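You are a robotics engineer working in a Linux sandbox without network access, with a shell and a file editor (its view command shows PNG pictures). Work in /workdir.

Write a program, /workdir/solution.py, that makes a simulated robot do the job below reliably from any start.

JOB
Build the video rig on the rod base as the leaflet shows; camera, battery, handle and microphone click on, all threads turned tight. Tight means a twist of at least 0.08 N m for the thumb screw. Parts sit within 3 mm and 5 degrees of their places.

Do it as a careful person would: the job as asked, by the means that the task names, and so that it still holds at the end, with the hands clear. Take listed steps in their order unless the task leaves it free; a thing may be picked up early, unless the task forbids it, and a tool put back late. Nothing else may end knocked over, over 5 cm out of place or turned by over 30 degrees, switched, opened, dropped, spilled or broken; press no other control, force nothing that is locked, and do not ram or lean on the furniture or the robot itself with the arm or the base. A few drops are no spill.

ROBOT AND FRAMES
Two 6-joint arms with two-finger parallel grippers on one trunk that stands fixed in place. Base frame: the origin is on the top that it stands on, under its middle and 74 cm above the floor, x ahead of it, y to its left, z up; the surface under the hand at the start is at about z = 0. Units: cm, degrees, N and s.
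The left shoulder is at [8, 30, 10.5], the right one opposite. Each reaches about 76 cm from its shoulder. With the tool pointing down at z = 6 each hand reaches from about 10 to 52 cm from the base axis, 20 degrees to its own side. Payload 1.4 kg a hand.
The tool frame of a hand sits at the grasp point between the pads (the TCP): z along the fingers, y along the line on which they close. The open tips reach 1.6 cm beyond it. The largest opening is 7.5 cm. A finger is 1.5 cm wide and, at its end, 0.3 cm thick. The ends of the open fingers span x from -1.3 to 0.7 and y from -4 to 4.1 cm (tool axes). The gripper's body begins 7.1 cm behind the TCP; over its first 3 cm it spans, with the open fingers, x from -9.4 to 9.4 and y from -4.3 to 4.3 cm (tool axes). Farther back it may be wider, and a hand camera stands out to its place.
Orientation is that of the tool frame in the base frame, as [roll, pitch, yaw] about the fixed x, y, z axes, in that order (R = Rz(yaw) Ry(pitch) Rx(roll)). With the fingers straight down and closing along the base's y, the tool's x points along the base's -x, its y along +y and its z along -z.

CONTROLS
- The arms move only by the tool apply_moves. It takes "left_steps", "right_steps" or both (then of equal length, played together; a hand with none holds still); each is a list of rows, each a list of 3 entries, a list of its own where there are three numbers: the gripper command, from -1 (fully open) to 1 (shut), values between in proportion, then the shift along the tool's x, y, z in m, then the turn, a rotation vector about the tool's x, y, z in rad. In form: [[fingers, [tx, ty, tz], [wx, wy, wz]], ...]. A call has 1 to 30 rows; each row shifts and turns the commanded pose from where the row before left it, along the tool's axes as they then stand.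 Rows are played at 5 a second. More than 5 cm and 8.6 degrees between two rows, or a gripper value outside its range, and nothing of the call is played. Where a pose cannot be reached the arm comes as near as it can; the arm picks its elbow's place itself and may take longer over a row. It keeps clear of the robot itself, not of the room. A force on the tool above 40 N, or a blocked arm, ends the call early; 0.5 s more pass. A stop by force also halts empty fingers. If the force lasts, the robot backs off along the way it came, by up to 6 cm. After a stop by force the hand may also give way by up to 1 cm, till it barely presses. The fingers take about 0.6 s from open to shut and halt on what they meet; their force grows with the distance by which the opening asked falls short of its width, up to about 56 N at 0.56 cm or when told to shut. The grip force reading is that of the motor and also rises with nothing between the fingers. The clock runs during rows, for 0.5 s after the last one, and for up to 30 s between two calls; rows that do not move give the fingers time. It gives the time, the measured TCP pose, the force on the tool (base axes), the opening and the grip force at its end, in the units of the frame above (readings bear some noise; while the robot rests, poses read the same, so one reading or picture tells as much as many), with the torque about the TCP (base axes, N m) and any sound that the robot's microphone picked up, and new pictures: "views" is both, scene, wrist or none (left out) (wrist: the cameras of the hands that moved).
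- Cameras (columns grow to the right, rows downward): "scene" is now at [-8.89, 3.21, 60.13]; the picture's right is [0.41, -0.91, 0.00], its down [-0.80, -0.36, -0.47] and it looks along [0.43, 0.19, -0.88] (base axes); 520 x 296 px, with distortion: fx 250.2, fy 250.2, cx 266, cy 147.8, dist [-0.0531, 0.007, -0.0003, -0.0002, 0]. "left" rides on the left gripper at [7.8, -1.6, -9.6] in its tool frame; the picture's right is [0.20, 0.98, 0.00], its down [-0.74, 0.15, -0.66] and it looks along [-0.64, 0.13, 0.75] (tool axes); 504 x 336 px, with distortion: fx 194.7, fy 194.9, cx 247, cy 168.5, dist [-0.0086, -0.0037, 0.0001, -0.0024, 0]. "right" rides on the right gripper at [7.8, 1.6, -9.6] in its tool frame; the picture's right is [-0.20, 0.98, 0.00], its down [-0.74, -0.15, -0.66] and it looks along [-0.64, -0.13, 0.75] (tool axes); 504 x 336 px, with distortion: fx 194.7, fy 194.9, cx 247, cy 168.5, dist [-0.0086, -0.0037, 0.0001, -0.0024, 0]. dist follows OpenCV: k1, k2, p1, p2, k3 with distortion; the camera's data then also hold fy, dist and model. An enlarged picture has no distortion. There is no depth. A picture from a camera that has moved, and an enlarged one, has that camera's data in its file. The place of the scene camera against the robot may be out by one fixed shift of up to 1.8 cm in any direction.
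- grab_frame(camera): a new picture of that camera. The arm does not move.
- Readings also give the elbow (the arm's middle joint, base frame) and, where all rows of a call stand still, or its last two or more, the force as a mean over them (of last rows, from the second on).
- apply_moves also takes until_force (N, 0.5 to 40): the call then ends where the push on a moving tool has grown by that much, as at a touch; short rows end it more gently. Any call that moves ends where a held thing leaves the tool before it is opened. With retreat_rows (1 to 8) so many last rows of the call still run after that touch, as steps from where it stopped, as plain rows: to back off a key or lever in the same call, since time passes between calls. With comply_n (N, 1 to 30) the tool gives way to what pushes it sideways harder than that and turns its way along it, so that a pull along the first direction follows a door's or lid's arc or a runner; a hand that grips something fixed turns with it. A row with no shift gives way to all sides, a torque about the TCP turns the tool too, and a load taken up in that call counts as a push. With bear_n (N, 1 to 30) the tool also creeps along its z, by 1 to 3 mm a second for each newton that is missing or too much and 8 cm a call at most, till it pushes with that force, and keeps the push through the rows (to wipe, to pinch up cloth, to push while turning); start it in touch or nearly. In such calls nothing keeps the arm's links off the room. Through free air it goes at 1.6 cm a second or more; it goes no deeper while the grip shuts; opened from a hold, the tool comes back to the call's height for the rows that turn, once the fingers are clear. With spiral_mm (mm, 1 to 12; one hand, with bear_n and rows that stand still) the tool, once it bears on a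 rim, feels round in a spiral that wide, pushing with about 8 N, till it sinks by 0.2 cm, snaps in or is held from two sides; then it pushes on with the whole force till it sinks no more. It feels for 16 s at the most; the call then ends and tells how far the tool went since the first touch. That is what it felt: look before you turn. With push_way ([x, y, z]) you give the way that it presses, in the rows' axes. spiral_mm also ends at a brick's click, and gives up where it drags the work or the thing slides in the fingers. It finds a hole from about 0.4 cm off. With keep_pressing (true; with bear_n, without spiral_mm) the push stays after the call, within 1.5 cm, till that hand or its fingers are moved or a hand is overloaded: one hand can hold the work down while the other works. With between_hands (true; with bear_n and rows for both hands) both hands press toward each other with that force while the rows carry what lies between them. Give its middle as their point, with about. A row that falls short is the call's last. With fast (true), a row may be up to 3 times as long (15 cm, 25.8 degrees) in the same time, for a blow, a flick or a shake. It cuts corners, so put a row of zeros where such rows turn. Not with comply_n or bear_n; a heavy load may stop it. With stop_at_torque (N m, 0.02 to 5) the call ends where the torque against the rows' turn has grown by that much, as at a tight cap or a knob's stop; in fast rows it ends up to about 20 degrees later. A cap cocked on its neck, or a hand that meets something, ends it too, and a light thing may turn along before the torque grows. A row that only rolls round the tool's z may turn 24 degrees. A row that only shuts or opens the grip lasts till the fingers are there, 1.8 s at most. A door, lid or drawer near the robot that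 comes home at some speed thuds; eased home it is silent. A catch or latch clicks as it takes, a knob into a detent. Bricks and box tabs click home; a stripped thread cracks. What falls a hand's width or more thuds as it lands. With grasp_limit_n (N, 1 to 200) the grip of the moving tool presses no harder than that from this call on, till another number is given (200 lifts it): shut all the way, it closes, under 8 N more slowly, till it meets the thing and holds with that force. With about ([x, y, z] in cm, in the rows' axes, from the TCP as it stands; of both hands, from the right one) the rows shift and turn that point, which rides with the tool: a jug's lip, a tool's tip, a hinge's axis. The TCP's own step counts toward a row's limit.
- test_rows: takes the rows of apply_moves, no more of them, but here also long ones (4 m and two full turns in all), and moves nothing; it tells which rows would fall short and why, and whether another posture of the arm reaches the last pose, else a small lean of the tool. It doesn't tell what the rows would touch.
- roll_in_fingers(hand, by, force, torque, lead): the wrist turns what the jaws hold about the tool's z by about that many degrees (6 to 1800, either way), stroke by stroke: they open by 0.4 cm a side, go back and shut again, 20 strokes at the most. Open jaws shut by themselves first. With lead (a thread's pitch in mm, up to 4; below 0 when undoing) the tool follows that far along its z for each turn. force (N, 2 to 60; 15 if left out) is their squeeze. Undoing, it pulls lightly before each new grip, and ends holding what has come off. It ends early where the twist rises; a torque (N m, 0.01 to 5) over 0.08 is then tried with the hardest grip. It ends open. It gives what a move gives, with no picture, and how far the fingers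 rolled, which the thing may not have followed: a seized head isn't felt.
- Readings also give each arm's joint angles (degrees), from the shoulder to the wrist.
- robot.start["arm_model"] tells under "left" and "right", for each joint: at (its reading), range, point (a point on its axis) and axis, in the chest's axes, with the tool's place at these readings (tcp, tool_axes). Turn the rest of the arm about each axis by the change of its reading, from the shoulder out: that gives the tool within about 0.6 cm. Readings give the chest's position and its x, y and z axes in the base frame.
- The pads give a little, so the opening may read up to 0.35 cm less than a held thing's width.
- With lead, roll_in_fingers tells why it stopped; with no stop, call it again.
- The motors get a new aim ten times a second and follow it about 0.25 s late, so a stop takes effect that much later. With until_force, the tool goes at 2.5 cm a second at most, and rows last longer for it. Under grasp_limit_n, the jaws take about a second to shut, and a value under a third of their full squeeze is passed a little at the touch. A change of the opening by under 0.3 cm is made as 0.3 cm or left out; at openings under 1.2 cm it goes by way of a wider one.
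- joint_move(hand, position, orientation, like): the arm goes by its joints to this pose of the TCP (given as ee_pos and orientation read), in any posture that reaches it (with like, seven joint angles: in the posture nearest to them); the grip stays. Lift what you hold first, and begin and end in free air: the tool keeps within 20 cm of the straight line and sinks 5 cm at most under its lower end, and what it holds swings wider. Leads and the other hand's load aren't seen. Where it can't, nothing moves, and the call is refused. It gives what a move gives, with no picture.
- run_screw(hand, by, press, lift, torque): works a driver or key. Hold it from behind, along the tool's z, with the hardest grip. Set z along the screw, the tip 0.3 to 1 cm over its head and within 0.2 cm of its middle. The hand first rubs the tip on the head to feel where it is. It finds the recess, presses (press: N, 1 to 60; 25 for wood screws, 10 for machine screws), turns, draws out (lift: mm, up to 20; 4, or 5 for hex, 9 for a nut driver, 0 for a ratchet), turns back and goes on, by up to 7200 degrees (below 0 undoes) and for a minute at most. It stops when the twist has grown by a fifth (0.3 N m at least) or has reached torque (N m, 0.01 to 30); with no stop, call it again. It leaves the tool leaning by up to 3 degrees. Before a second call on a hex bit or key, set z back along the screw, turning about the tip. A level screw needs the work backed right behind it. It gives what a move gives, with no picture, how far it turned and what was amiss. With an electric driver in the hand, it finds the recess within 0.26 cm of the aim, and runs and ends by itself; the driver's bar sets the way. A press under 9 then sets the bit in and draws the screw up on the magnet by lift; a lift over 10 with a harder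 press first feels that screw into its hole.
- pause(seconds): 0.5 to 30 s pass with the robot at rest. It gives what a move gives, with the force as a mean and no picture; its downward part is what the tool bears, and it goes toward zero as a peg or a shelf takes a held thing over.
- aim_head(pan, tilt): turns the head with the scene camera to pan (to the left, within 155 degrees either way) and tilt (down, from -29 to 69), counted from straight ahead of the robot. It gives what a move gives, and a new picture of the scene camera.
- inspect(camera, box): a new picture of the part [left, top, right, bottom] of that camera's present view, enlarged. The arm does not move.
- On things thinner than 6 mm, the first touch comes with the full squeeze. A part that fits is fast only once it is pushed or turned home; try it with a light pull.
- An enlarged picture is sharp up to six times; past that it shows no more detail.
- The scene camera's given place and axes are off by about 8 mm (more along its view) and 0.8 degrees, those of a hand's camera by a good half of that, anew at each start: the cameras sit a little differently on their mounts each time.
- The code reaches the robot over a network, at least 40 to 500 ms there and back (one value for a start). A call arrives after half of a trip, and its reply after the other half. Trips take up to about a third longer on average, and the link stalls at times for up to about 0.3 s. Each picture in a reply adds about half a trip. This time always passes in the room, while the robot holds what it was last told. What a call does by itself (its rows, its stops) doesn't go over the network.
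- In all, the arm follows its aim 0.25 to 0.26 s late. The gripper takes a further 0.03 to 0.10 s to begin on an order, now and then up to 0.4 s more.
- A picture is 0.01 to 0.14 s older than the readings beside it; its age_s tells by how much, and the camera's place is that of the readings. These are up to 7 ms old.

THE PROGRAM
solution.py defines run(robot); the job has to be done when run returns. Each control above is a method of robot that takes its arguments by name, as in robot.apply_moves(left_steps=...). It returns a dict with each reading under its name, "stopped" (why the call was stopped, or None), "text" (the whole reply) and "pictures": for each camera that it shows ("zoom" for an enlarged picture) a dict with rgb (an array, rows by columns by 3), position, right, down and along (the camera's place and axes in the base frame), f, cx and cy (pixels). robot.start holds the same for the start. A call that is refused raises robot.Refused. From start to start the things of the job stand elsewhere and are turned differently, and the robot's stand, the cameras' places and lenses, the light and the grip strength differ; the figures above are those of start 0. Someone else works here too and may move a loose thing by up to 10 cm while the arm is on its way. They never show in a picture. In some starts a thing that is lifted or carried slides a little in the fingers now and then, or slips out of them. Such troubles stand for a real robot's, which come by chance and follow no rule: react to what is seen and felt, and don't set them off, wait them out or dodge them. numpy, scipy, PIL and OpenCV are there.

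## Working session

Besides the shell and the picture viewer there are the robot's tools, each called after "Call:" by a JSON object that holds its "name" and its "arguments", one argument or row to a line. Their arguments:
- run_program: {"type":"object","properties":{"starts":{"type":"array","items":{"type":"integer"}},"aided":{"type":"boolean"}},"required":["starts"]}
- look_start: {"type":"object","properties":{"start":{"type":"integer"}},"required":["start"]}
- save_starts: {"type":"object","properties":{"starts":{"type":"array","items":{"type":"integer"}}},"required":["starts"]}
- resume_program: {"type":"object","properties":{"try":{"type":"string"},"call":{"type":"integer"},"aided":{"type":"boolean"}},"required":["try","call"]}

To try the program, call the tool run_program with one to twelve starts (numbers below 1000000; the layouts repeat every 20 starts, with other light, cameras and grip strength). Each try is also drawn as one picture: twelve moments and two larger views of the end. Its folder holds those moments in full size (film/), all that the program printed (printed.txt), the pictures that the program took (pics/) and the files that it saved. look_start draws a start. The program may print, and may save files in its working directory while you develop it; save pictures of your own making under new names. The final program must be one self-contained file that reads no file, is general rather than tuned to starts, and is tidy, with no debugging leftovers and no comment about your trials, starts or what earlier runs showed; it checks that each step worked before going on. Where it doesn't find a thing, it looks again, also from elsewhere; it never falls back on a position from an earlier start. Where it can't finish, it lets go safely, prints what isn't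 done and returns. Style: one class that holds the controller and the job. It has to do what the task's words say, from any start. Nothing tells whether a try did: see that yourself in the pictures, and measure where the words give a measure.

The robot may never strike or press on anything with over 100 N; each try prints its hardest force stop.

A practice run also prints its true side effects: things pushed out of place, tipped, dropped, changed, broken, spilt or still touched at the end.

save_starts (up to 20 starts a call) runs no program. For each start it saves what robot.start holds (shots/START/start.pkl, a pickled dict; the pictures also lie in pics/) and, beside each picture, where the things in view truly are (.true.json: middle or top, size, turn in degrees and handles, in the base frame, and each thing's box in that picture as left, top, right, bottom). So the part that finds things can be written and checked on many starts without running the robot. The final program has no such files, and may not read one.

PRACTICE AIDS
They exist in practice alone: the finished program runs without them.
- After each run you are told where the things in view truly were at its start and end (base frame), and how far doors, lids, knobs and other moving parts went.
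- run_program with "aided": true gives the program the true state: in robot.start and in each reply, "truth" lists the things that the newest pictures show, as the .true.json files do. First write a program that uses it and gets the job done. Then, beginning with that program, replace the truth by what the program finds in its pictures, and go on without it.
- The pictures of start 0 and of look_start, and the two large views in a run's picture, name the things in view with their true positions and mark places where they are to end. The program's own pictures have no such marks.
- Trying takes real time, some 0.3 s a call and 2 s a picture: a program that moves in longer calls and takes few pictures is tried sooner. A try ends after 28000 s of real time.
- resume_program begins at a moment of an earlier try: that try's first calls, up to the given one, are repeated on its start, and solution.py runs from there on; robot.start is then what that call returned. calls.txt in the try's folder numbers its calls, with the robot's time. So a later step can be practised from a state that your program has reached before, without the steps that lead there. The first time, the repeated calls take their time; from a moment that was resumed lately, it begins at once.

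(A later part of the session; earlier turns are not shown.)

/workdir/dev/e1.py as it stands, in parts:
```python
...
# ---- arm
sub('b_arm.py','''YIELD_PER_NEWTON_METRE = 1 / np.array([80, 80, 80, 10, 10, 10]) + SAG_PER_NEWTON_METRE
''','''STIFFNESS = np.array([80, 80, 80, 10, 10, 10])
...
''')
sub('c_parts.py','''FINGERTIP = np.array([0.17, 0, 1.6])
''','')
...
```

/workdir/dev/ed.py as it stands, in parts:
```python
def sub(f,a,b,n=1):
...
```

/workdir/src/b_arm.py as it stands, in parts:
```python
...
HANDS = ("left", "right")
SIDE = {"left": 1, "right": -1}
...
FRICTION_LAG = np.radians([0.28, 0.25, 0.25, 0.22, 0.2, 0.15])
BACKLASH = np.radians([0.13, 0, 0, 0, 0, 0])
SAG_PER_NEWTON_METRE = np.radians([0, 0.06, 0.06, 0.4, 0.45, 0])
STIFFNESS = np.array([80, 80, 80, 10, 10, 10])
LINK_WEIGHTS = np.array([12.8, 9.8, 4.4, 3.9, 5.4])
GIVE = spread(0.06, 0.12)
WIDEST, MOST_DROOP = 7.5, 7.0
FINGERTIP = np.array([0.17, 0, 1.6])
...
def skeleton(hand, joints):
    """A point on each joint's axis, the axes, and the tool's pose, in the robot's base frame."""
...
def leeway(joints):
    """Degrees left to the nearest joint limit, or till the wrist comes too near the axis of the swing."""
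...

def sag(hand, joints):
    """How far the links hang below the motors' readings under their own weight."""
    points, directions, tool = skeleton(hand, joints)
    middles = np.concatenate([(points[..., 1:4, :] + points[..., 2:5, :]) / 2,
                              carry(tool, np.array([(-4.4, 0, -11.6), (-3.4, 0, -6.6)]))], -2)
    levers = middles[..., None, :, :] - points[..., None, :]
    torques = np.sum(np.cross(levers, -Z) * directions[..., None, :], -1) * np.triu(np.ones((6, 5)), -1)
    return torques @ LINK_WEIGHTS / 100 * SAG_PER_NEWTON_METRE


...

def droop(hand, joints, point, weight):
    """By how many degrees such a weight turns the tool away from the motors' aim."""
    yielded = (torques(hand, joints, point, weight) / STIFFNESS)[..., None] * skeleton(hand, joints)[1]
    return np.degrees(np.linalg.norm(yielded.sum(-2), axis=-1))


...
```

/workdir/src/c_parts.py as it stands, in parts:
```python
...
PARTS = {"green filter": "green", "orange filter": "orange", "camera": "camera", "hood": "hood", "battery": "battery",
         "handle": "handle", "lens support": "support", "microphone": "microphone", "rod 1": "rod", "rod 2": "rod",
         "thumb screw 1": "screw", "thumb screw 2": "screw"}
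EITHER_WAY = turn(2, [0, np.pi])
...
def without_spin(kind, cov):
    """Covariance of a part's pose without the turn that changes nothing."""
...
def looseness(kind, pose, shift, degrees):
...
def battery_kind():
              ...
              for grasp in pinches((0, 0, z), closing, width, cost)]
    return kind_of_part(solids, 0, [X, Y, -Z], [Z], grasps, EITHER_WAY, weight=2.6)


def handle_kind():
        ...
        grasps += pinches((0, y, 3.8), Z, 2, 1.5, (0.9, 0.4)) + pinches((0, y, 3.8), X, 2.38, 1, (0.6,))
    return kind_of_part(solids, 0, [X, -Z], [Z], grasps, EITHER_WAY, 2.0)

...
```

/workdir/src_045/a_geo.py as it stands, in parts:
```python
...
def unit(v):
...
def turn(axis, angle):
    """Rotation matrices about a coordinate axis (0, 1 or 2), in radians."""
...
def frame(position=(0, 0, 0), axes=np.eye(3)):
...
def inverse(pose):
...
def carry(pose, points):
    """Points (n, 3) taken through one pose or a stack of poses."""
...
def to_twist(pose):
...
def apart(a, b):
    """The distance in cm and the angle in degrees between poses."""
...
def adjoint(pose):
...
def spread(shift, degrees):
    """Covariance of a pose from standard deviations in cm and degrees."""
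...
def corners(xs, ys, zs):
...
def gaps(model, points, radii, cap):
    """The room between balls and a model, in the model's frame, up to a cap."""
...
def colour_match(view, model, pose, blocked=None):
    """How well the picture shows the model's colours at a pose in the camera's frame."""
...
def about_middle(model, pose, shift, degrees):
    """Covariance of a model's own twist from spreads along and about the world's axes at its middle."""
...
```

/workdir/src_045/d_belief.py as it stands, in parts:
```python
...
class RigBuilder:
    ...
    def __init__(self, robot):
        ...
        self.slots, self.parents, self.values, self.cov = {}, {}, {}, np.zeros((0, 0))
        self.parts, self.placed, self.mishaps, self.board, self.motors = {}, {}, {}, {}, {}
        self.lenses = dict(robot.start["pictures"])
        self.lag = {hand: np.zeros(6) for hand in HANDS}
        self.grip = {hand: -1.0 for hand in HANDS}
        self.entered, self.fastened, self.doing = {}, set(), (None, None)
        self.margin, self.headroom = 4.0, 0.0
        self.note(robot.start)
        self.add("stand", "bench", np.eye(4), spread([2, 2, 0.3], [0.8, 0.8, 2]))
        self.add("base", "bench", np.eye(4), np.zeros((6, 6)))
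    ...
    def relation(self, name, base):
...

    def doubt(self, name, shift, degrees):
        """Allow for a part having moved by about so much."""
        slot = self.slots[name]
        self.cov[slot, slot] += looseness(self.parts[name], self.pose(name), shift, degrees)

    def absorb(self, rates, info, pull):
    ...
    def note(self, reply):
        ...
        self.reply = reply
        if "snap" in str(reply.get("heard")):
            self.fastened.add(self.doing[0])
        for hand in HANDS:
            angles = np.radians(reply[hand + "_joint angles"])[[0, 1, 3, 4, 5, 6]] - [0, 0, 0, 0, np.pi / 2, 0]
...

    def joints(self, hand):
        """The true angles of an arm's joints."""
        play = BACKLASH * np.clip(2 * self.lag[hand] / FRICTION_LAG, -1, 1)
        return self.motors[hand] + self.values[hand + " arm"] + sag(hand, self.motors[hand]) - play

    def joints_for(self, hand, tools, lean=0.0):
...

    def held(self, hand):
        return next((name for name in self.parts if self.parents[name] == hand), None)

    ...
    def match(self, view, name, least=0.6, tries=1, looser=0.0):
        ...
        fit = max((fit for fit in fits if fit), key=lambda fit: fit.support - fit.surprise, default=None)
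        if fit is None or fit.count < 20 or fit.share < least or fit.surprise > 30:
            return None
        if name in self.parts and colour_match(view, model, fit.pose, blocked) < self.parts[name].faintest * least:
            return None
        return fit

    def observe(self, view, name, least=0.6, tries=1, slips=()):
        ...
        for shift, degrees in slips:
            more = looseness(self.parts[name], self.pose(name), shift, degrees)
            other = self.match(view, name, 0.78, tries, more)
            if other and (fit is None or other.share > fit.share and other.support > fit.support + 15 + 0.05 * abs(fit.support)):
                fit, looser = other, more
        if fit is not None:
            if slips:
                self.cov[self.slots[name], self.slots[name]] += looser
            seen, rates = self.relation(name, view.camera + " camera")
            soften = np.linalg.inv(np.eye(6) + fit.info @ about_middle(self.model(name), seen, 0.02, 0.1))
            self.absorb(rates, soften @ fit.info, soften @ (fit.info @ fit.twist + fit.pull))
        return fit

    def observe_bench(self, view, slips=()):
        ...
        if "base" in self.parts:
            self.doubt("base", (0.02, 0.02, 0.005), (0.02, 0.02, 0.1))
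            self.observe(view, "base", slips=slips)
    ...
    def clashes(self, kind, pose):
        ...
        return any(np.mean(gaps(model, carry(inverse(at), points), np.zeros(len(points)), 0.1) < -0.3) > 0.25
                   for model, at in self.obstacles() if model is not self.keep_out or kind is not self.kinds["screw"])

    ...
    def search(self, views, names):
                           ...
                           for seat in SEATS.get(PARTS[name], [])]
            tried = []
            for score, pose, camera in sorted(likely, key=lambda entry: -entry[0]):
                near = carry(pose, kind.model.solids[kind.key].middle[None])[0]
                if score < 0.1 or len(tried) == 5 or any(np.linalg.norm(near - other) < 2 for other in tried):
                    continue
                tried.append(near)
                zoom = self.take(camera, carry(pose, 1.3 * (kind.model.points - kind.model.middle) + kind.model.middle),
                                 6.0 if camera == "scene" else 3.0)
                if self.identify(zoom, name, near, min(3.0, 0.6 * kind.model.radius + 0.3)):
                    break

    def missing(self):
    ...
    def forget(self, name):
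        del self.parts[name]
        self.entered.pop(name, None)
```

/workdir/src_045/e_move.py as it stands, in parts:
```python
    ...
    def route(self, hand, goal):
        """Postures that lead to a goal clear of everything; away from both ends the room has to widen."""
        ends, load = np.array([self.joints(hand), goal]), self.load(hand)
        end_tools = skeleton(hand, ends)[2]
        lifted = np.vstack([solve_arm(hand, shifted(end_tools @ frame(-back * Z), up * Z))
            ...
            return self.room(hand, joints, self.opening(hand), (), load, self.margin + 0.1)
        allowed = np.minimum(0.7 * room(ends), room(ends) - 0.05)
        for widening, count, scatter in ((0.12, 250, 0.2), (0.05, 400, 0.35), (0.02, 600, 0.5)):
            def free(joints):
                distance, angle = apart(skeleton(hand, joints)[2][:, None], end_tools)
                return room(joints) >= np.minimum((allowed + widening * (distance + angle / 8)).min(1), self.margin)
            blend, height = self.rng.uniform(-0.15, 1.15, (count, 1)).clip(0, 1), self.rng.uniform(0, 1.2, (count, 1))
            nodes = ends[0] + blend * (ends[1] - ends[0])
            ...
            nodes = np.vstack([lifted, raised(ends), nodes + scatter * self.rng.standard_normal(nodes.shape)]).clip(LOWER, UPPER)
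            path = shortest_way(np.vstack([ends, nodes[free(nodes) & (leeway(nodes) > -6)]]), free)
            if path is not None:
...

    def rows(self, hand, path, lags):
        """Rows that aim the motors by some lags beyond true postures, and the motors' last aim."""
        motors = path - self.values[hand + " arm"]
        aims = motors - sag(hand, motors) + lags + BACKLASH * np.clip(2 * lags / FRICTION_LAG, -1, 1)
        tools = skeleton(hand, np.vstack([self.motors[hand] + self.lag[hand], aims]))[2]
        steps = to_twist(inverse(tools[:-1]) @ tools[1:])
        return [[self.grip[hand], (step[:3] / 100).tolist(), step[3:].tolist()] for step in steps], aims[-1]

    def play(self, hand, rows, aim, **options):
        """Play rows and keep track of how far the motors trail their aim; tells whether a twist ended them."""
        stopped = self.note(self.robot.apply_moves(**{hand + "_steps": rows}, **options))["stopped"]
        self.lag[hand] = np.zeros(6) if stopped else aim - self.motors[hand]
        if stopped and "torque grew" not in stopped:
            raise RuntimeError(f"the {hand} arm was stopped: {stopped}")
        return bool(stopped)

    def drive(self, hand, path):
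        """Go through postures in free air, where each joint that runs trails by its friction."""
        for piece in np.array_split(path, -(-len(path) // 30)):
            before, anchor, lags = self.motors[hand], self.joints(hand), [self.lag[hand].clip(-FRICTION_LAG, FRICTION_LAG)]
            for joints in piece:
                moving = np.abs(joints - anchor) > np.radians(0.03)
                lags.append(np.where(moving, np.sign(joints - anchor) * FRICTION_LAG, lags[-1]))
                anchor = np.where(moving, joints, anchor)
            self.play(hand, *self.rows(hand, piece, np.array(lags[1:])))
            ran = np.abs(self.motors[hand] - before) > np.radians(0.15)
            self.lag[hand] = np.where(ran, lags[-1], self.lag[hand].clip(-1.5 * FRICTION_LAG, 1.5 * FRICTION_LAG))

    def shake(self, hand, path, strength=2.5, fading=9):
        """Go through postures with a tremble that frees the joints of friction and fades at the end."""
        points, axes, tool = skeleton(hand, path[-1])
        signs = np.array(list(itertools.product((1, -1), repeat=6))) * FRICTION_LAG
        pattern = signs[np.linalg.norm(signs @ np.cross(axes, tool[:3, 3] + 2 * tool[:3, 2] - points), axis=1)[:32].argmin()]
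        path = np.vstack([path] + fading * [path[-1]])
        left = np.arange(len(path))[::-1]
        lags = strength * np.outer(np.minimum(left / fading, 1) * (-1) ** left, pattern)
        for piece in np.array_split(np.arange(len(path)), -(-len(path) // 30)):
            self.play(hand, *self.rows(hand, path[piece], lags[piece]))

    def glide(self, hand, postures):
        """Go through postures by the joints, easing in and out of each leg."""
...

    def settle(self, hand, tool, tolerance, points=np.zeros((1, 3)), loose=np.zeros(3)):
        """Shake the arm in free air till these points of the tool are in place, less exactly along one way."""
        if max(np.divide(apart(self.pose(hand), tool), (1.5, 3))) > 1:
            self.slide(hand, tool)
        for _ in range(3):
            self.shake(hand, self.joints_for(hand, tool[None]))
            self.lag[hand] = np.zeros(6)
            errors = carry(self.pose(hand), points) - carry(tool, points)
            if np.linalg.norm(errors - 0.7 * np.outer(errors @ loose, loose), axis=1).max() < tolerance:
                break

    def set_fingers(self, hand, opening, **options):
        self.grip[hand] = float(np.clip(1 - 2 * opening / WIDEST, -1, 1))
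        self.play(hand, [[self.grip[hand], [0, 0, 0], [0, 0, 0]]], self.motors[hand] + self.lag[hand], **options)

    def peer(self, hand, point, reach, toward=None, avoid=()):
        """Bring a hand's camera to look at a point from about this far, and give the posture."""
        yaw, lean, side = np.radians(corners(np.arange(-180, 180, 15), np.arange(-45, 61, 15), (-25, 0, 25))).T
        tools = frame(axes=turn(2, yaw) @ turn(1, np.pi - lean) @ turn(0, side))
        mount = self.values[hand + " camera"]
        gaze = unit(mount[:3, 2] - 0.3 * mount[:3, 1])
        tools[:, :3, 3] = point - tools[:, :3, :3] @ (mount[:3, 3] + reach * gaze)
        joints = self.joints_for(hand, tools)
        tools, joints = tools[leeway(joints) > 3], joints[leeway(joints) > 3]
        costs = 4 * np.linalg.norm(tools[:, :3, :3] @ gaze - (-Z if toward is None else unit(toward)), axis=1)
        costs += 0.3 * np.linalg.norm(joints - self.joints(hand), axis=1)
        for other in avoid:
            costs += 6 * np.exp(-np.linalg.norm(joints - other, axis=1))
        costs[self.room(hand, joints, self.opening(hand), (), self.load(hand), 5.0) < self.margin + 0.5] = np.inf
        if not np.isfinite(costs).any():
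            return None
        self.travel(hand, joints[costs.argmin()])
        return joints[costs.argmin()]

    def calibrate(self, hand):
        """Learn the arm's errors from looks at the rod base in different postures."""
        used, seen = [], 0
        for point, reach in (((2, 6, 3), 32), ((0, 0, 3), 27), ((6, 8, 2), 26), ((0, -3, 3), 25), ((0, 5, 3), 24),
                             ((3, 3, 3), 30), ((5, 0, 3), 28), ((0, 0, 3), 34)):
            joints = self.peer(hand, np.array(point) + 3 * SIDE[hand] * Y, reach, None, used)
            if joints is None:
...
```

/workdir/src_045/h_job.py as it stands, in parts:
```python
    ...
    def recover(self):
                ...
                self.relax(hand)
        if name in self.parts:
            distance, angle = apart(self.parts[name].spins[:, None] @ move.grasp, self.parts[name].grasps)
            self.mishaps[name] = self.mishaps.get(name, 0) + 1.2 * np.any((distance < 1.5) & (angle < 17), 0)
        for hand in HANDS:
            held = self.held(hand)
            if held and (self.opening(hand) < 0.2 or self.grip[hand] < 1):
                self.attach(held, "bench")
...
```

```bash
cd /workdir/dev; cat ed.py; cat > e2.py <<'E'
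from ed import sub
# ---- b_arm
sub('b_arm.py', '''def sag(hand, joints):
    """How far the links hang below the motors' readings under their own weight."""
    points, directions, tool = skeleton(hand, joints)
    middles = np.concatenate([(points[..., 1:4, :] + points[..., 2:5, :]) / 2,
                              carry(tool, np.array([(-4.4, 0, -11.6), (-3.4, 0, -6.6)]))], -2)
    levers = middles[..., None, :, :] - points[..., None, :]
    torques = np.sum(np.cross(levers, -Z) * directions[..., None, :], -1) * np.triu(np.ones((6, 5)), -1)
    return torques @ LINK_WEIGHTS / 100 * SAG_PER_NEWTON_METRE
''', '''def sag(hand, joints, point, weight):
    """How far the links hang below the motors' readings under their own weight and one at a point of the tool."""
    points, directions, tool = skeleton(hand, joints)
    middles = np.concatenate([(points[..., 1:4, :] + points[..., 2:5, :]) / 2,
                              carry(tool, np.array([(-4.4, 0, -11.6), (-3.4, 0, -6.6), point]))], -2)
    levers = middles[..., None, :, :] - points[..., None, :]
    arms = np.sum(np.cross(levers, -Z) * directions[..., None, :], -1) * np.triu(np.ones((6, 6)), -1)
    return arms @ np.r_[LINK_WEIGHTS, weight] / 100 * SAG_PER_NEWTON_METRE
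''')
sub('b_arm.py', '''def droop(hand, joints, point, weight):
    """By how many degrees such a weight turns the tool away from the motors' aim."""
    yielded = (torques(hand, joints, point, weight) / STIFFNESS)[..., None] * skeleton(hand, joints)[1]
    return np.degrees(np.linalg.norm(yielded.sum(-2), axis=-1))
''', '''def leeway_under(hand, joints, point, weight):
    """The leeway with such a weight, which also ends where it turns the tool too far from the motors' aim."""
    if weight < 1:
        return leeway(joints)
    yielded = torques(hand, joints, point, weight) / STIFFNESS
    droop = np.degrees(np.linalg.norm(np.sum(yielded[..., None] * skeleton(hand, joints)[1], -2), axis=-1))
    return np.min([leeway(joints), leeway(joints - yielded), 10 * (MOST_DROOP - droop)], 0)
''')
sub('b_arm.py', 'WIDEST, MOST_DROOP = 7.5, 7.0', 'WIDEST, EMPTY, MOST_DROOP = 7.5, 0.04, 7.0')
sub('c_parts.py', 'EITHER_WAY, weight=2.6)', 'EITHER_WAY, weight=2.8)')
sub('c_parts.py', 'grasps, EITHER_WAY, 2.0)', 'grasps, EITHER_WAY, 2.0, weight=0.6)')

# ---- d_belief
f='d_belief.py'
sub(f, '''        self.parts, self.placed, self.mishaps, self.board, self.motors = {}, {}, {}, {}, {}
        self.lenses = dict(robot.start["pictures"])
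        self.lag = {hand: np.zeros(6) for hand in HANDS}
        self.grip = {hand: -1.0 for hand in HANDS}
        self.entered, self.fastened, self.doing = {}, set(), (None, None)
        self.margin, self.headroom = 4.0, 0.0
        self.note(robot.start)
''', '''        self.parts, self.entered, self.placed, self.tight, self.snaps = {}, {}, {}, set(), 0
        self.doing, self.mishaps, self.fumbles, self.false_leads, self.last_seen = (None, None), {}, [], [], {}
        self.lenses, self.board = dict(robot.start["pictures"]), {}
        self.motors, self.grip = {}, {hand: -1.0 for hand in HANDS}
        self.margin, self.headroom = 4.0, 0.0
        self.note(robot.start)
        self.aims = dict(self.motors)
''')
sub(f, '''    def doubt(self, name, shift, degrees):
        """Allow for a part having moved by about so much."""
        slot = self.slots[name]
        self.cov[slot, slot] += looseness(self.parts[name], self.pose(name), shift, degrees)
''', '''    def relabel(self, name, spin):
        """Turn the frame of a part back by one of its symmetries."""
        slot, change = self.slots[name], adjoint(spin)
        self.values[name] = self.values[name] @ inverse(spin)
        self.cov[slot] = change @ self.cov[slot]
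        self.cov[:, slot] = self.cov[:, slot] @ change.T

    def slack(self, name, shift, degrees):
        """Covariance of how a part may have moved: between the pads, along its opening, or over the table."""
        kind = self.parts[name]
        if self.parents[name] in HANDS:
            free, origin = (1, 0, 1, 0, 1, 0), inverse(self.values[name])
        elif name in self.entered:
            place = self.entered[name].to
            free, origin = np.r_[place.out, 0, 0, 0] + (place.depth < 0.8), frame(kind.model.middle)
        else:
            free, origin = (1, 1, 0, 0, 0, 1), frame(kind.model.middle, self.pose(name)[:3, :3].T)
        most = np.repeat([shift, degrees], 3)
        cov = spread(*np.where(free, most, np.minimum(most / 5, np.repeat([0.06, 2], 3))).reshape(2, 3))
        return without_spin(kind, adjoint(origin) @ cov @ adjoint(origin).T)

    def doubt(self, name, shift, degrees):
        """Allow for a part having moved by about so much."""
        self.cov[self.slots[name], self.slots[name]] += self.slack(name, shift, degrees)
''')
sub(f, '''        if "snap" in str(reply.get("heard")):
            self.fastened.add(self.doing[0])
''', '''        self.snaps += str(reply.get("heard")).count("snap") - str(reply.get("heard")).count("pop")
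''')
sub(f, '''    def joints(self, hand):
        """The true angles of an arm's joints."""
        play = BACKLASH * np.clip(2 * self.lag[hand] / FRICTION_LAG, -1, 1)
        return self.motors[hand] + self.values[hand + " arm"] + sag(hand, self.motors[hand]) - play
''', '''    def burden(self, hand):
        """The middle of what a hand holds, in the tool's frame, and its weight."""
        name = self.held(hand)
        return (np.zeros(3), 0.0) if name is None else (self.middle(name, self.values[name]), self.parts[name].weight)

    def lag(self, hand):
        """How far the motors trail their aim, beyond what the burden explains."""
        return self.aims[hand] - self.motors[hand] + torques(hand, self.motors[hand], *self.burden(hand)) / STIFFNESS

    def joints(self, hand):
        """The true angles of an arm's joints."""
        motors, play = self.motors[hand], BACKLASH * np.clip(2 * self.lag(hand) / FRICTION_LAG, -1, 1)
        return motors + self.values[hand + " arm"] + sag(hand, motors, *self.burden(hand)) - play
''')
sub(f, '''    def held(self, hand):
''', '''    def middle(self, name, pose=None):
        return carry(self.pose(name) if pose is None else pose, self.model(name).middle[None])[0]

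    def held(self, hand):
''')
sub(f, 'fit.surprise > 30:', 'fit.surprise > 24:')
sub(f, '''        if name in self.parts and colour_match(view, model, fit.pose, blocked) < self.parts[name].faintest * least:
            return None
        return fit
''', '''        if name in self.parts:
            fit.colour = colour_match(view, model, fit.pose, blocked)
            if fit.colour < self.parts[name].faintest * least:
                return None
        return fit
''')
sub(f, '''            more = looseness(self.parts[name], self.pose(name), shift, degrees)
            other = self.match(view, name, 0.78, tries, more)
            if other and (fit is None or other.share > fit.share and other.support > fit.support + 15 + 0.05 * abs(fit.support)):
                fit, looser = other, more
        if fit is not None:
            if slips:
                self.cov[self.slots[name], self.slots[name]] += looser
            seen, rates = self.relation(name, view.camera + " camera")
            soften = np.linalg.inv(np.eye(6) + fit.info @ about_middle(self.model(name), seen, 0.02, 0.1))
            self.absorb(rates, soften @ fit.info, soften @ (fit.info @ fit.twist + fit.pull))
        return fit
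''', '''            more = self.slack(name, shift, degrees)
            other = self.match(view, name, 0.78, tries, more)
            if other and (fit is None or other.share > fit.share and other.colour > fit.colour - 0.05
                          and other.support > fit.support + 15 + 0.05 * abs(fit.support)):
                fit, looser = other, more
        if fit is not None:
            if slips:
                self.cov[self.slots[name], self.slots[name]] += looser
            model, (seen, rates) = self.model(name), self.relation(name, view.camera + " camera")
            misfit = about_middle(model, seen, 0.02, 0.1)
            if name in PARTS:
                along_ray = (model.middle - inverse(seen)[:3, 3]) * 0.035 / model.radius
                misfit[:3, :3] += np.outer(along_ray, along_ray)
            soften = np.linalg.inv(np.eye(6) + fit.info @ misfit)
            self.absorb(rates, soften @ fit.info, soften @ (fit.info @ fit.twist + fit.pull))
        return fit
''')
sub(f, 'self.doubt("base", (0.02, 0.02, 0.005), (0.02, 0.02, 0.1))', 'self.doubt("base", 0.02, 0.1)')
sub(f, '''                   for model, at in self.obstacles() if model is not self.keep_out or kind is not self.kinds["screw"])''',
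 '''                   for model, at in self.obstacles())''')
sub(f, '''            tried = []
            for score, pose, camera in sorted(likely, key=lambda entry: -entry[0]):
                near = carry(pose, kind.model.solids[kind.key].middle[None])[0]
                if score < 0.1 or len(tried) == 5 or any(np.linalg.norm(near - other) < 2 for other in tried):
                    continue
                tried.append(near)
                zoom = self.take(camera, carry(pose, 1.3 * (kind.model.points - kind.model.middle) + kind.model.middle),
                                 6.0 if camera == "scene" else 3.0)
                if self.identify(zoom, name, near, min(3.0, 0.6 * kind.model.radius + 0.3)):
                    break
''', '''            leads, tried = [], []
            for score, pose, camera in likely:
                near = carry(pose, kind.model.solids[kind.key].middle[None])[0]
                failures = sum(other == name and np.linalg.norm(near - spot) < 2 for other, spot in self.false_leads)
                leads += [(score * 0.7 ** failures, near, pose, camera)] * int(score > 0.1)
            for _, near, pose, camera in sorted(leads, key=lambda lead: -lead[0]):
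                if len(tried) == 5 or any(np.linalg.norm(near - other) < 2 for other in tried):
                    continue
                zoom = self.take(camera, carry(pose, 1.3 * (kind.model.points - kind.model.middle) + kind.model.middle),
                                 6.0 if camera == "scene" else 3.0)
                if self.identify(zoom, name, near, min(3.0, 0.6 * kind.model.radius + 0.3)):
                    break
                tried.append(near)
                self.false_leads.append((name, near))
''')
sub(f, '''        del self.parts[name]
        self.entered.pop(name, None)
''', '''        self.last_seen[name] = self.middle(name)
        self.attach(name, "bench")
        del self.parts[name]
        self.entered.pop(name, None)
        self.placed = {step: other for step, other in self.placed.items() if other != name}
''')

# ---- e_move
f='e_move.py'
sub(f, '''        ends, load = np.array([self.joints(hand), goal]), self.load(hand)
''', '''        ends, load, burden = np.array([self.joints(hand), goal]), self.load(hand), self.burden(hand)
''')
sub(f, '''                return room(joints) >= np.minimum((allowed + widening * (distance + angle / 8)).min(1), self.margin)
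''', '''                wanted = np.minimum((allowed + widening * (distance + angle / 8)).min(1), self.margin)
                return (room(joints) >= wanted) & (leeway_under(hand, joints, *burden) > least_leeway)
''')
sub(f, '''        allowed = np.minimum(0.7 * room(ends), room(ends) - 0.05)
''', '''        allowed = np.minimum(0.7 * room(ends), room(ends) - 0.05)
        least_leeway = min(leeway_under(hand, ends, *burden).min(), -5) - 1
''')
sub(f, 'nodes[free(nodes) & (leeway(nodes) > -6)]', 'nodes[free(nodes)]')
s=open('/workdir/src/e_move.py').read()
a=s.index('    def rows(self'); b=s.index('    def glide(self')
s=s[:a]+'''    def rows(self, hand, path, lags):
        """Rows that aim the motors by some lags beyond true postures, and the motors' last aim."""
        motors, burden = path - self.values[hand + " arm"], self.burden(hand)
        aims = (motors - sag(hand, motors, *burden) - torques(hand, motors, *burden) / STIFFNESS
                + lags + BACKLASH * np.clip(2 * lags / FRICTION_LAG, -1, 1))
        tools = skeleton(hand, np.vstack([self.aims[hand], aims]))[2]
        steps = to_twist(inverse(tools[:-1]) @ tools[1:])
        return [[self.grip[hand], (step[:3] / 100).tolist(), step[3:].tolist()] for step in steps], aims[-1]

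    def play(self, orders, **options):
        """Play each hand's rows and keep track of the motors' aims; tells whether a twist ended them."""
        steps = {hand + "_steps": rows for hand, (rows, _) in orders.items()}
        stopped = self.note(self.robot.apply_moves(**steps, **options))["stopped"]
        for hand, (_, aim) in orders.items():
            self.aims[hand] = self.motors[hand] if stopped else aim
        if stopped and "torque grew" not in stopped:
            raise RuntimeError(f"a move was stopped: {stopped}")
        return bool(stopped)

    def relax(self, *hands, beyond=0.0):
        """Take the aims back to where the arms are, so that they carry their burdens and no longer push."""
        most = max(np.abs(self.lag(hand)).sum() for hand in hands)
        shares = np.linspace(1, 0, min(int(most / 0.04) + 3, 31))[1:, None]
        if most > beyond:
            self.play({hand: self.rows(hand, self.joints(hand) + 0 * shares, shares * self.lag(hand)) for hand in hands})

    def assume_lag(self, hand, lags):
        self.aims[hand] = self.aims[hand] + lags - self.lag(hand)

    def drive(self, hand, path):
        """Go through postures in free air, where each joint that runs trails by its friction."""
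        self.relax(hand, beyond=0.06)
        for piece in np.array_split(path, -(-len(path) // 30)):
            before, anchor, lags = self.motors[hand], self.joints(hand), [self.lag(hand).clip(-FRICTION_LAG, FRICTION_LAG)]
            for joints in piece:
                moving = np.abs(joints - anchor) > np.radians(0.03)
                lags.append(np.where(moving, np.sign(joints - anchor) * FRICTION_LAG, lags[-1]))
                anchor = np.where(moving, joints, anchor)
            self.play({hand: self.rows(hand, piece, np.array(lags[1:]))})
            if self.held(hand) and self.opening(hand) < EMPTY:
                raise RuntimeError(f"the {self.held(hand)} has slipped out of the fingers")
            ran = np.abs(self.motors[hand] - before) > np.radians(0.15)
            self.assume_lag(hand, np.where(ran, lags[-1], self.lag(hand).clip(-1.5 * FRICTION_LAG, 1.5 * FRICTION_LAG)))

    def shake(self, hand, path, strength=2.5, fading=9):
        """Go through postures with a tremble that frees the joints of friction and fades at the end."""
        self.relax(hand, beyond=0.06)
        points, axes, tool = skeleton(hand, path[-1])
        signs = np.array(list(itertools.product((1, -1), repeat=6))) * FRICTION_LAG
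        pattern = signs[np.linalg.norm(signs @ np.cross(axes, tool[:3, 3] + 2 * tool[:3, 2] - points), axis=1)[:32].argmin()]
        path = np.vstack([path] + fading * [path[-1]])
        left = np.arange(len(path))[::-1]
        lags = strength * np.outer(np.minimum(left / fading, 1) * (-1) ** left, pattern)
        for piece in np.array_split(np.arange(len(path)), -(-len(path) // 30)):
            self.play({hand: self.rows(hand, path[piece], lags[piece])})

'''+s[b:]
a=s.index('    def settle(self')
s=s[:a]+'''    def settle(self, hand, tool, tolerance, points=np.zeros((1, 3)), loose=np.zeros(3)):
        """Shake the arm in free air till these points of the tool are in place, less exactly along one way."""
        if max(np.divide(apart(self.pose(hand), tool), (1.5, 3))) > 1:
            self.slide(hand, tool)
        for attempt in range(5):
            self.shake(hand, self.joints_for(hand, tool[None]))
            self.assume_lag(hand, 0.4 * self.lag(hand).clip(-FRICTION_LAG, FRICTION_LAG))
            errors = carry(self.pose(hand), points) - carry(tool, points)
            if np.linalg.norm(errors - 0.7 * np.outer(errors @ loose, loose), axis=1).max() < tolerance + 0.015 * attempt:
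                break

    def set_fingers(self, hand, opening, **options):
        self.grip[hand] = float(np.clip(1 - 2 * opening / WIDEST, -1, 1))
        self.play({hand: ([[self.grip[hand], [0, 0, 0], [0, 0, 0]]], self.aims[hand])}, **options)

    def obscured(self, hand, point, eyes):
        """Which lines of sight to a point the other arm or a thing blocks."""
        spots = (point + np.linspace(0.08, 0.8, 14)[:, None, None] * (eyes - point)).reshape(-1, 3)
        middles, radii = self.balls(HANDS[hand == "left"])
        room = [gaps(model, carry(inverse(pose), spots), np.zeros(len(spots)), 1) for model, pose in self.obstacles()
                if np.linalg.norm(carry(pose, model.middle[None]) - point) > 1]
        return (np.min(room + [(cdist(spots, middles) - radii).min(1)], 0).reshape(14, -1) < 0.3).any(0)

    def peer(self, hand, point, reach, used, across=np.zeros(3)):
        """Bring a hand's camera to a new posture that sees a point from this far, best at right angles to some way."""
        yaw, lean, side = np.radians(corners(np.arange(-180, 180, 15), np.arange(-45, 76, 15), (-45, -25, 0, 25, 45))).T
        tools = frame(axes=turn(2, yaw) @ turn(1, np.pi - lean) @ turn(0, side))
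        mount = self.values[hand + " camera"]
        gaze = unit(mount[:3, 2] - 0.3 * mount[:3, 1])
        tools[:, :3, 3] = point - tools[:, :3, :3] @ (mount[:3, 3] + reach * gaze)
        joints = self.joints_for(hand, tools)
        gazes, joints = tools[leeway(joints) > 3, :3, :3] @ gaze, joints[leeway(joints) > 3]
        if not len(joints):
            return False
        costs = 4 * np.linalg.norm(gazes + Z, axis=1) + 10 * np.abs(gazes @ across) + 8 * self.obscured(hand, point, point - reach * gazes)
        costs += 0.3 * np.linalg.norm(joints - self.joints(hand), axis=1)
        for other in used:
            costs += 6 * np.exp(-np.linalg.norm(joints - other, axis=1))
        for index in np.argsort(costs):
            if self.room(hand, joints[index:index + 1], self.opening(hand), (), self.load(hand), 5.0) > self.margin + 0.5:
                self.travel(hand, joints[index])
                used.append(joints[index])
                return True
        return False

    def calibrate(self, hand):
        """Learn the arm's errors from looks at the rod base in different postures."""
        used, seen = [], 0
        self.park(HANDS[hand == "left"])
        for point, reach in (((2, 6, 3), 32), ((0, 0, 3), 27), ((6, 8, 2), 26), ((0, -3, 3), 25), ((0, 5, 3), 24),
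                             ((3, 3, 3), 30), ((5, 0, 3), 28), ((0, 0, 3), 34)):
            if not self.peer(hand, np.array(point) + 3 * SIDE[hand] * Y, reach, used):
                continue
            view = self.take(hand)
            if self.observe(view, "bench", 0.55, 1 if seen else 4):
                seen += 1
                self.observe(view, hand, 0.6, 2)
                self.learn_board(view)
                if seen == 5:
                    return
        if seen < 2:
            raise RuntimeError(f"the {hand} hand's camera did not find the rod base")
'''
open('/workdir/src/e_move.py','w').write(s)
E
python3 e2.py
```

```text
def sub(f,a,b,n=1):
    s=open('/workdir/src/'+f).read(); assert s.count(a)>=1,(f,a)
    if n==1: assert s.count(a)==1,(f,a,s.count(a))
    open('/workdir/src/'+f,'w').write(s.replace(a,b))
```

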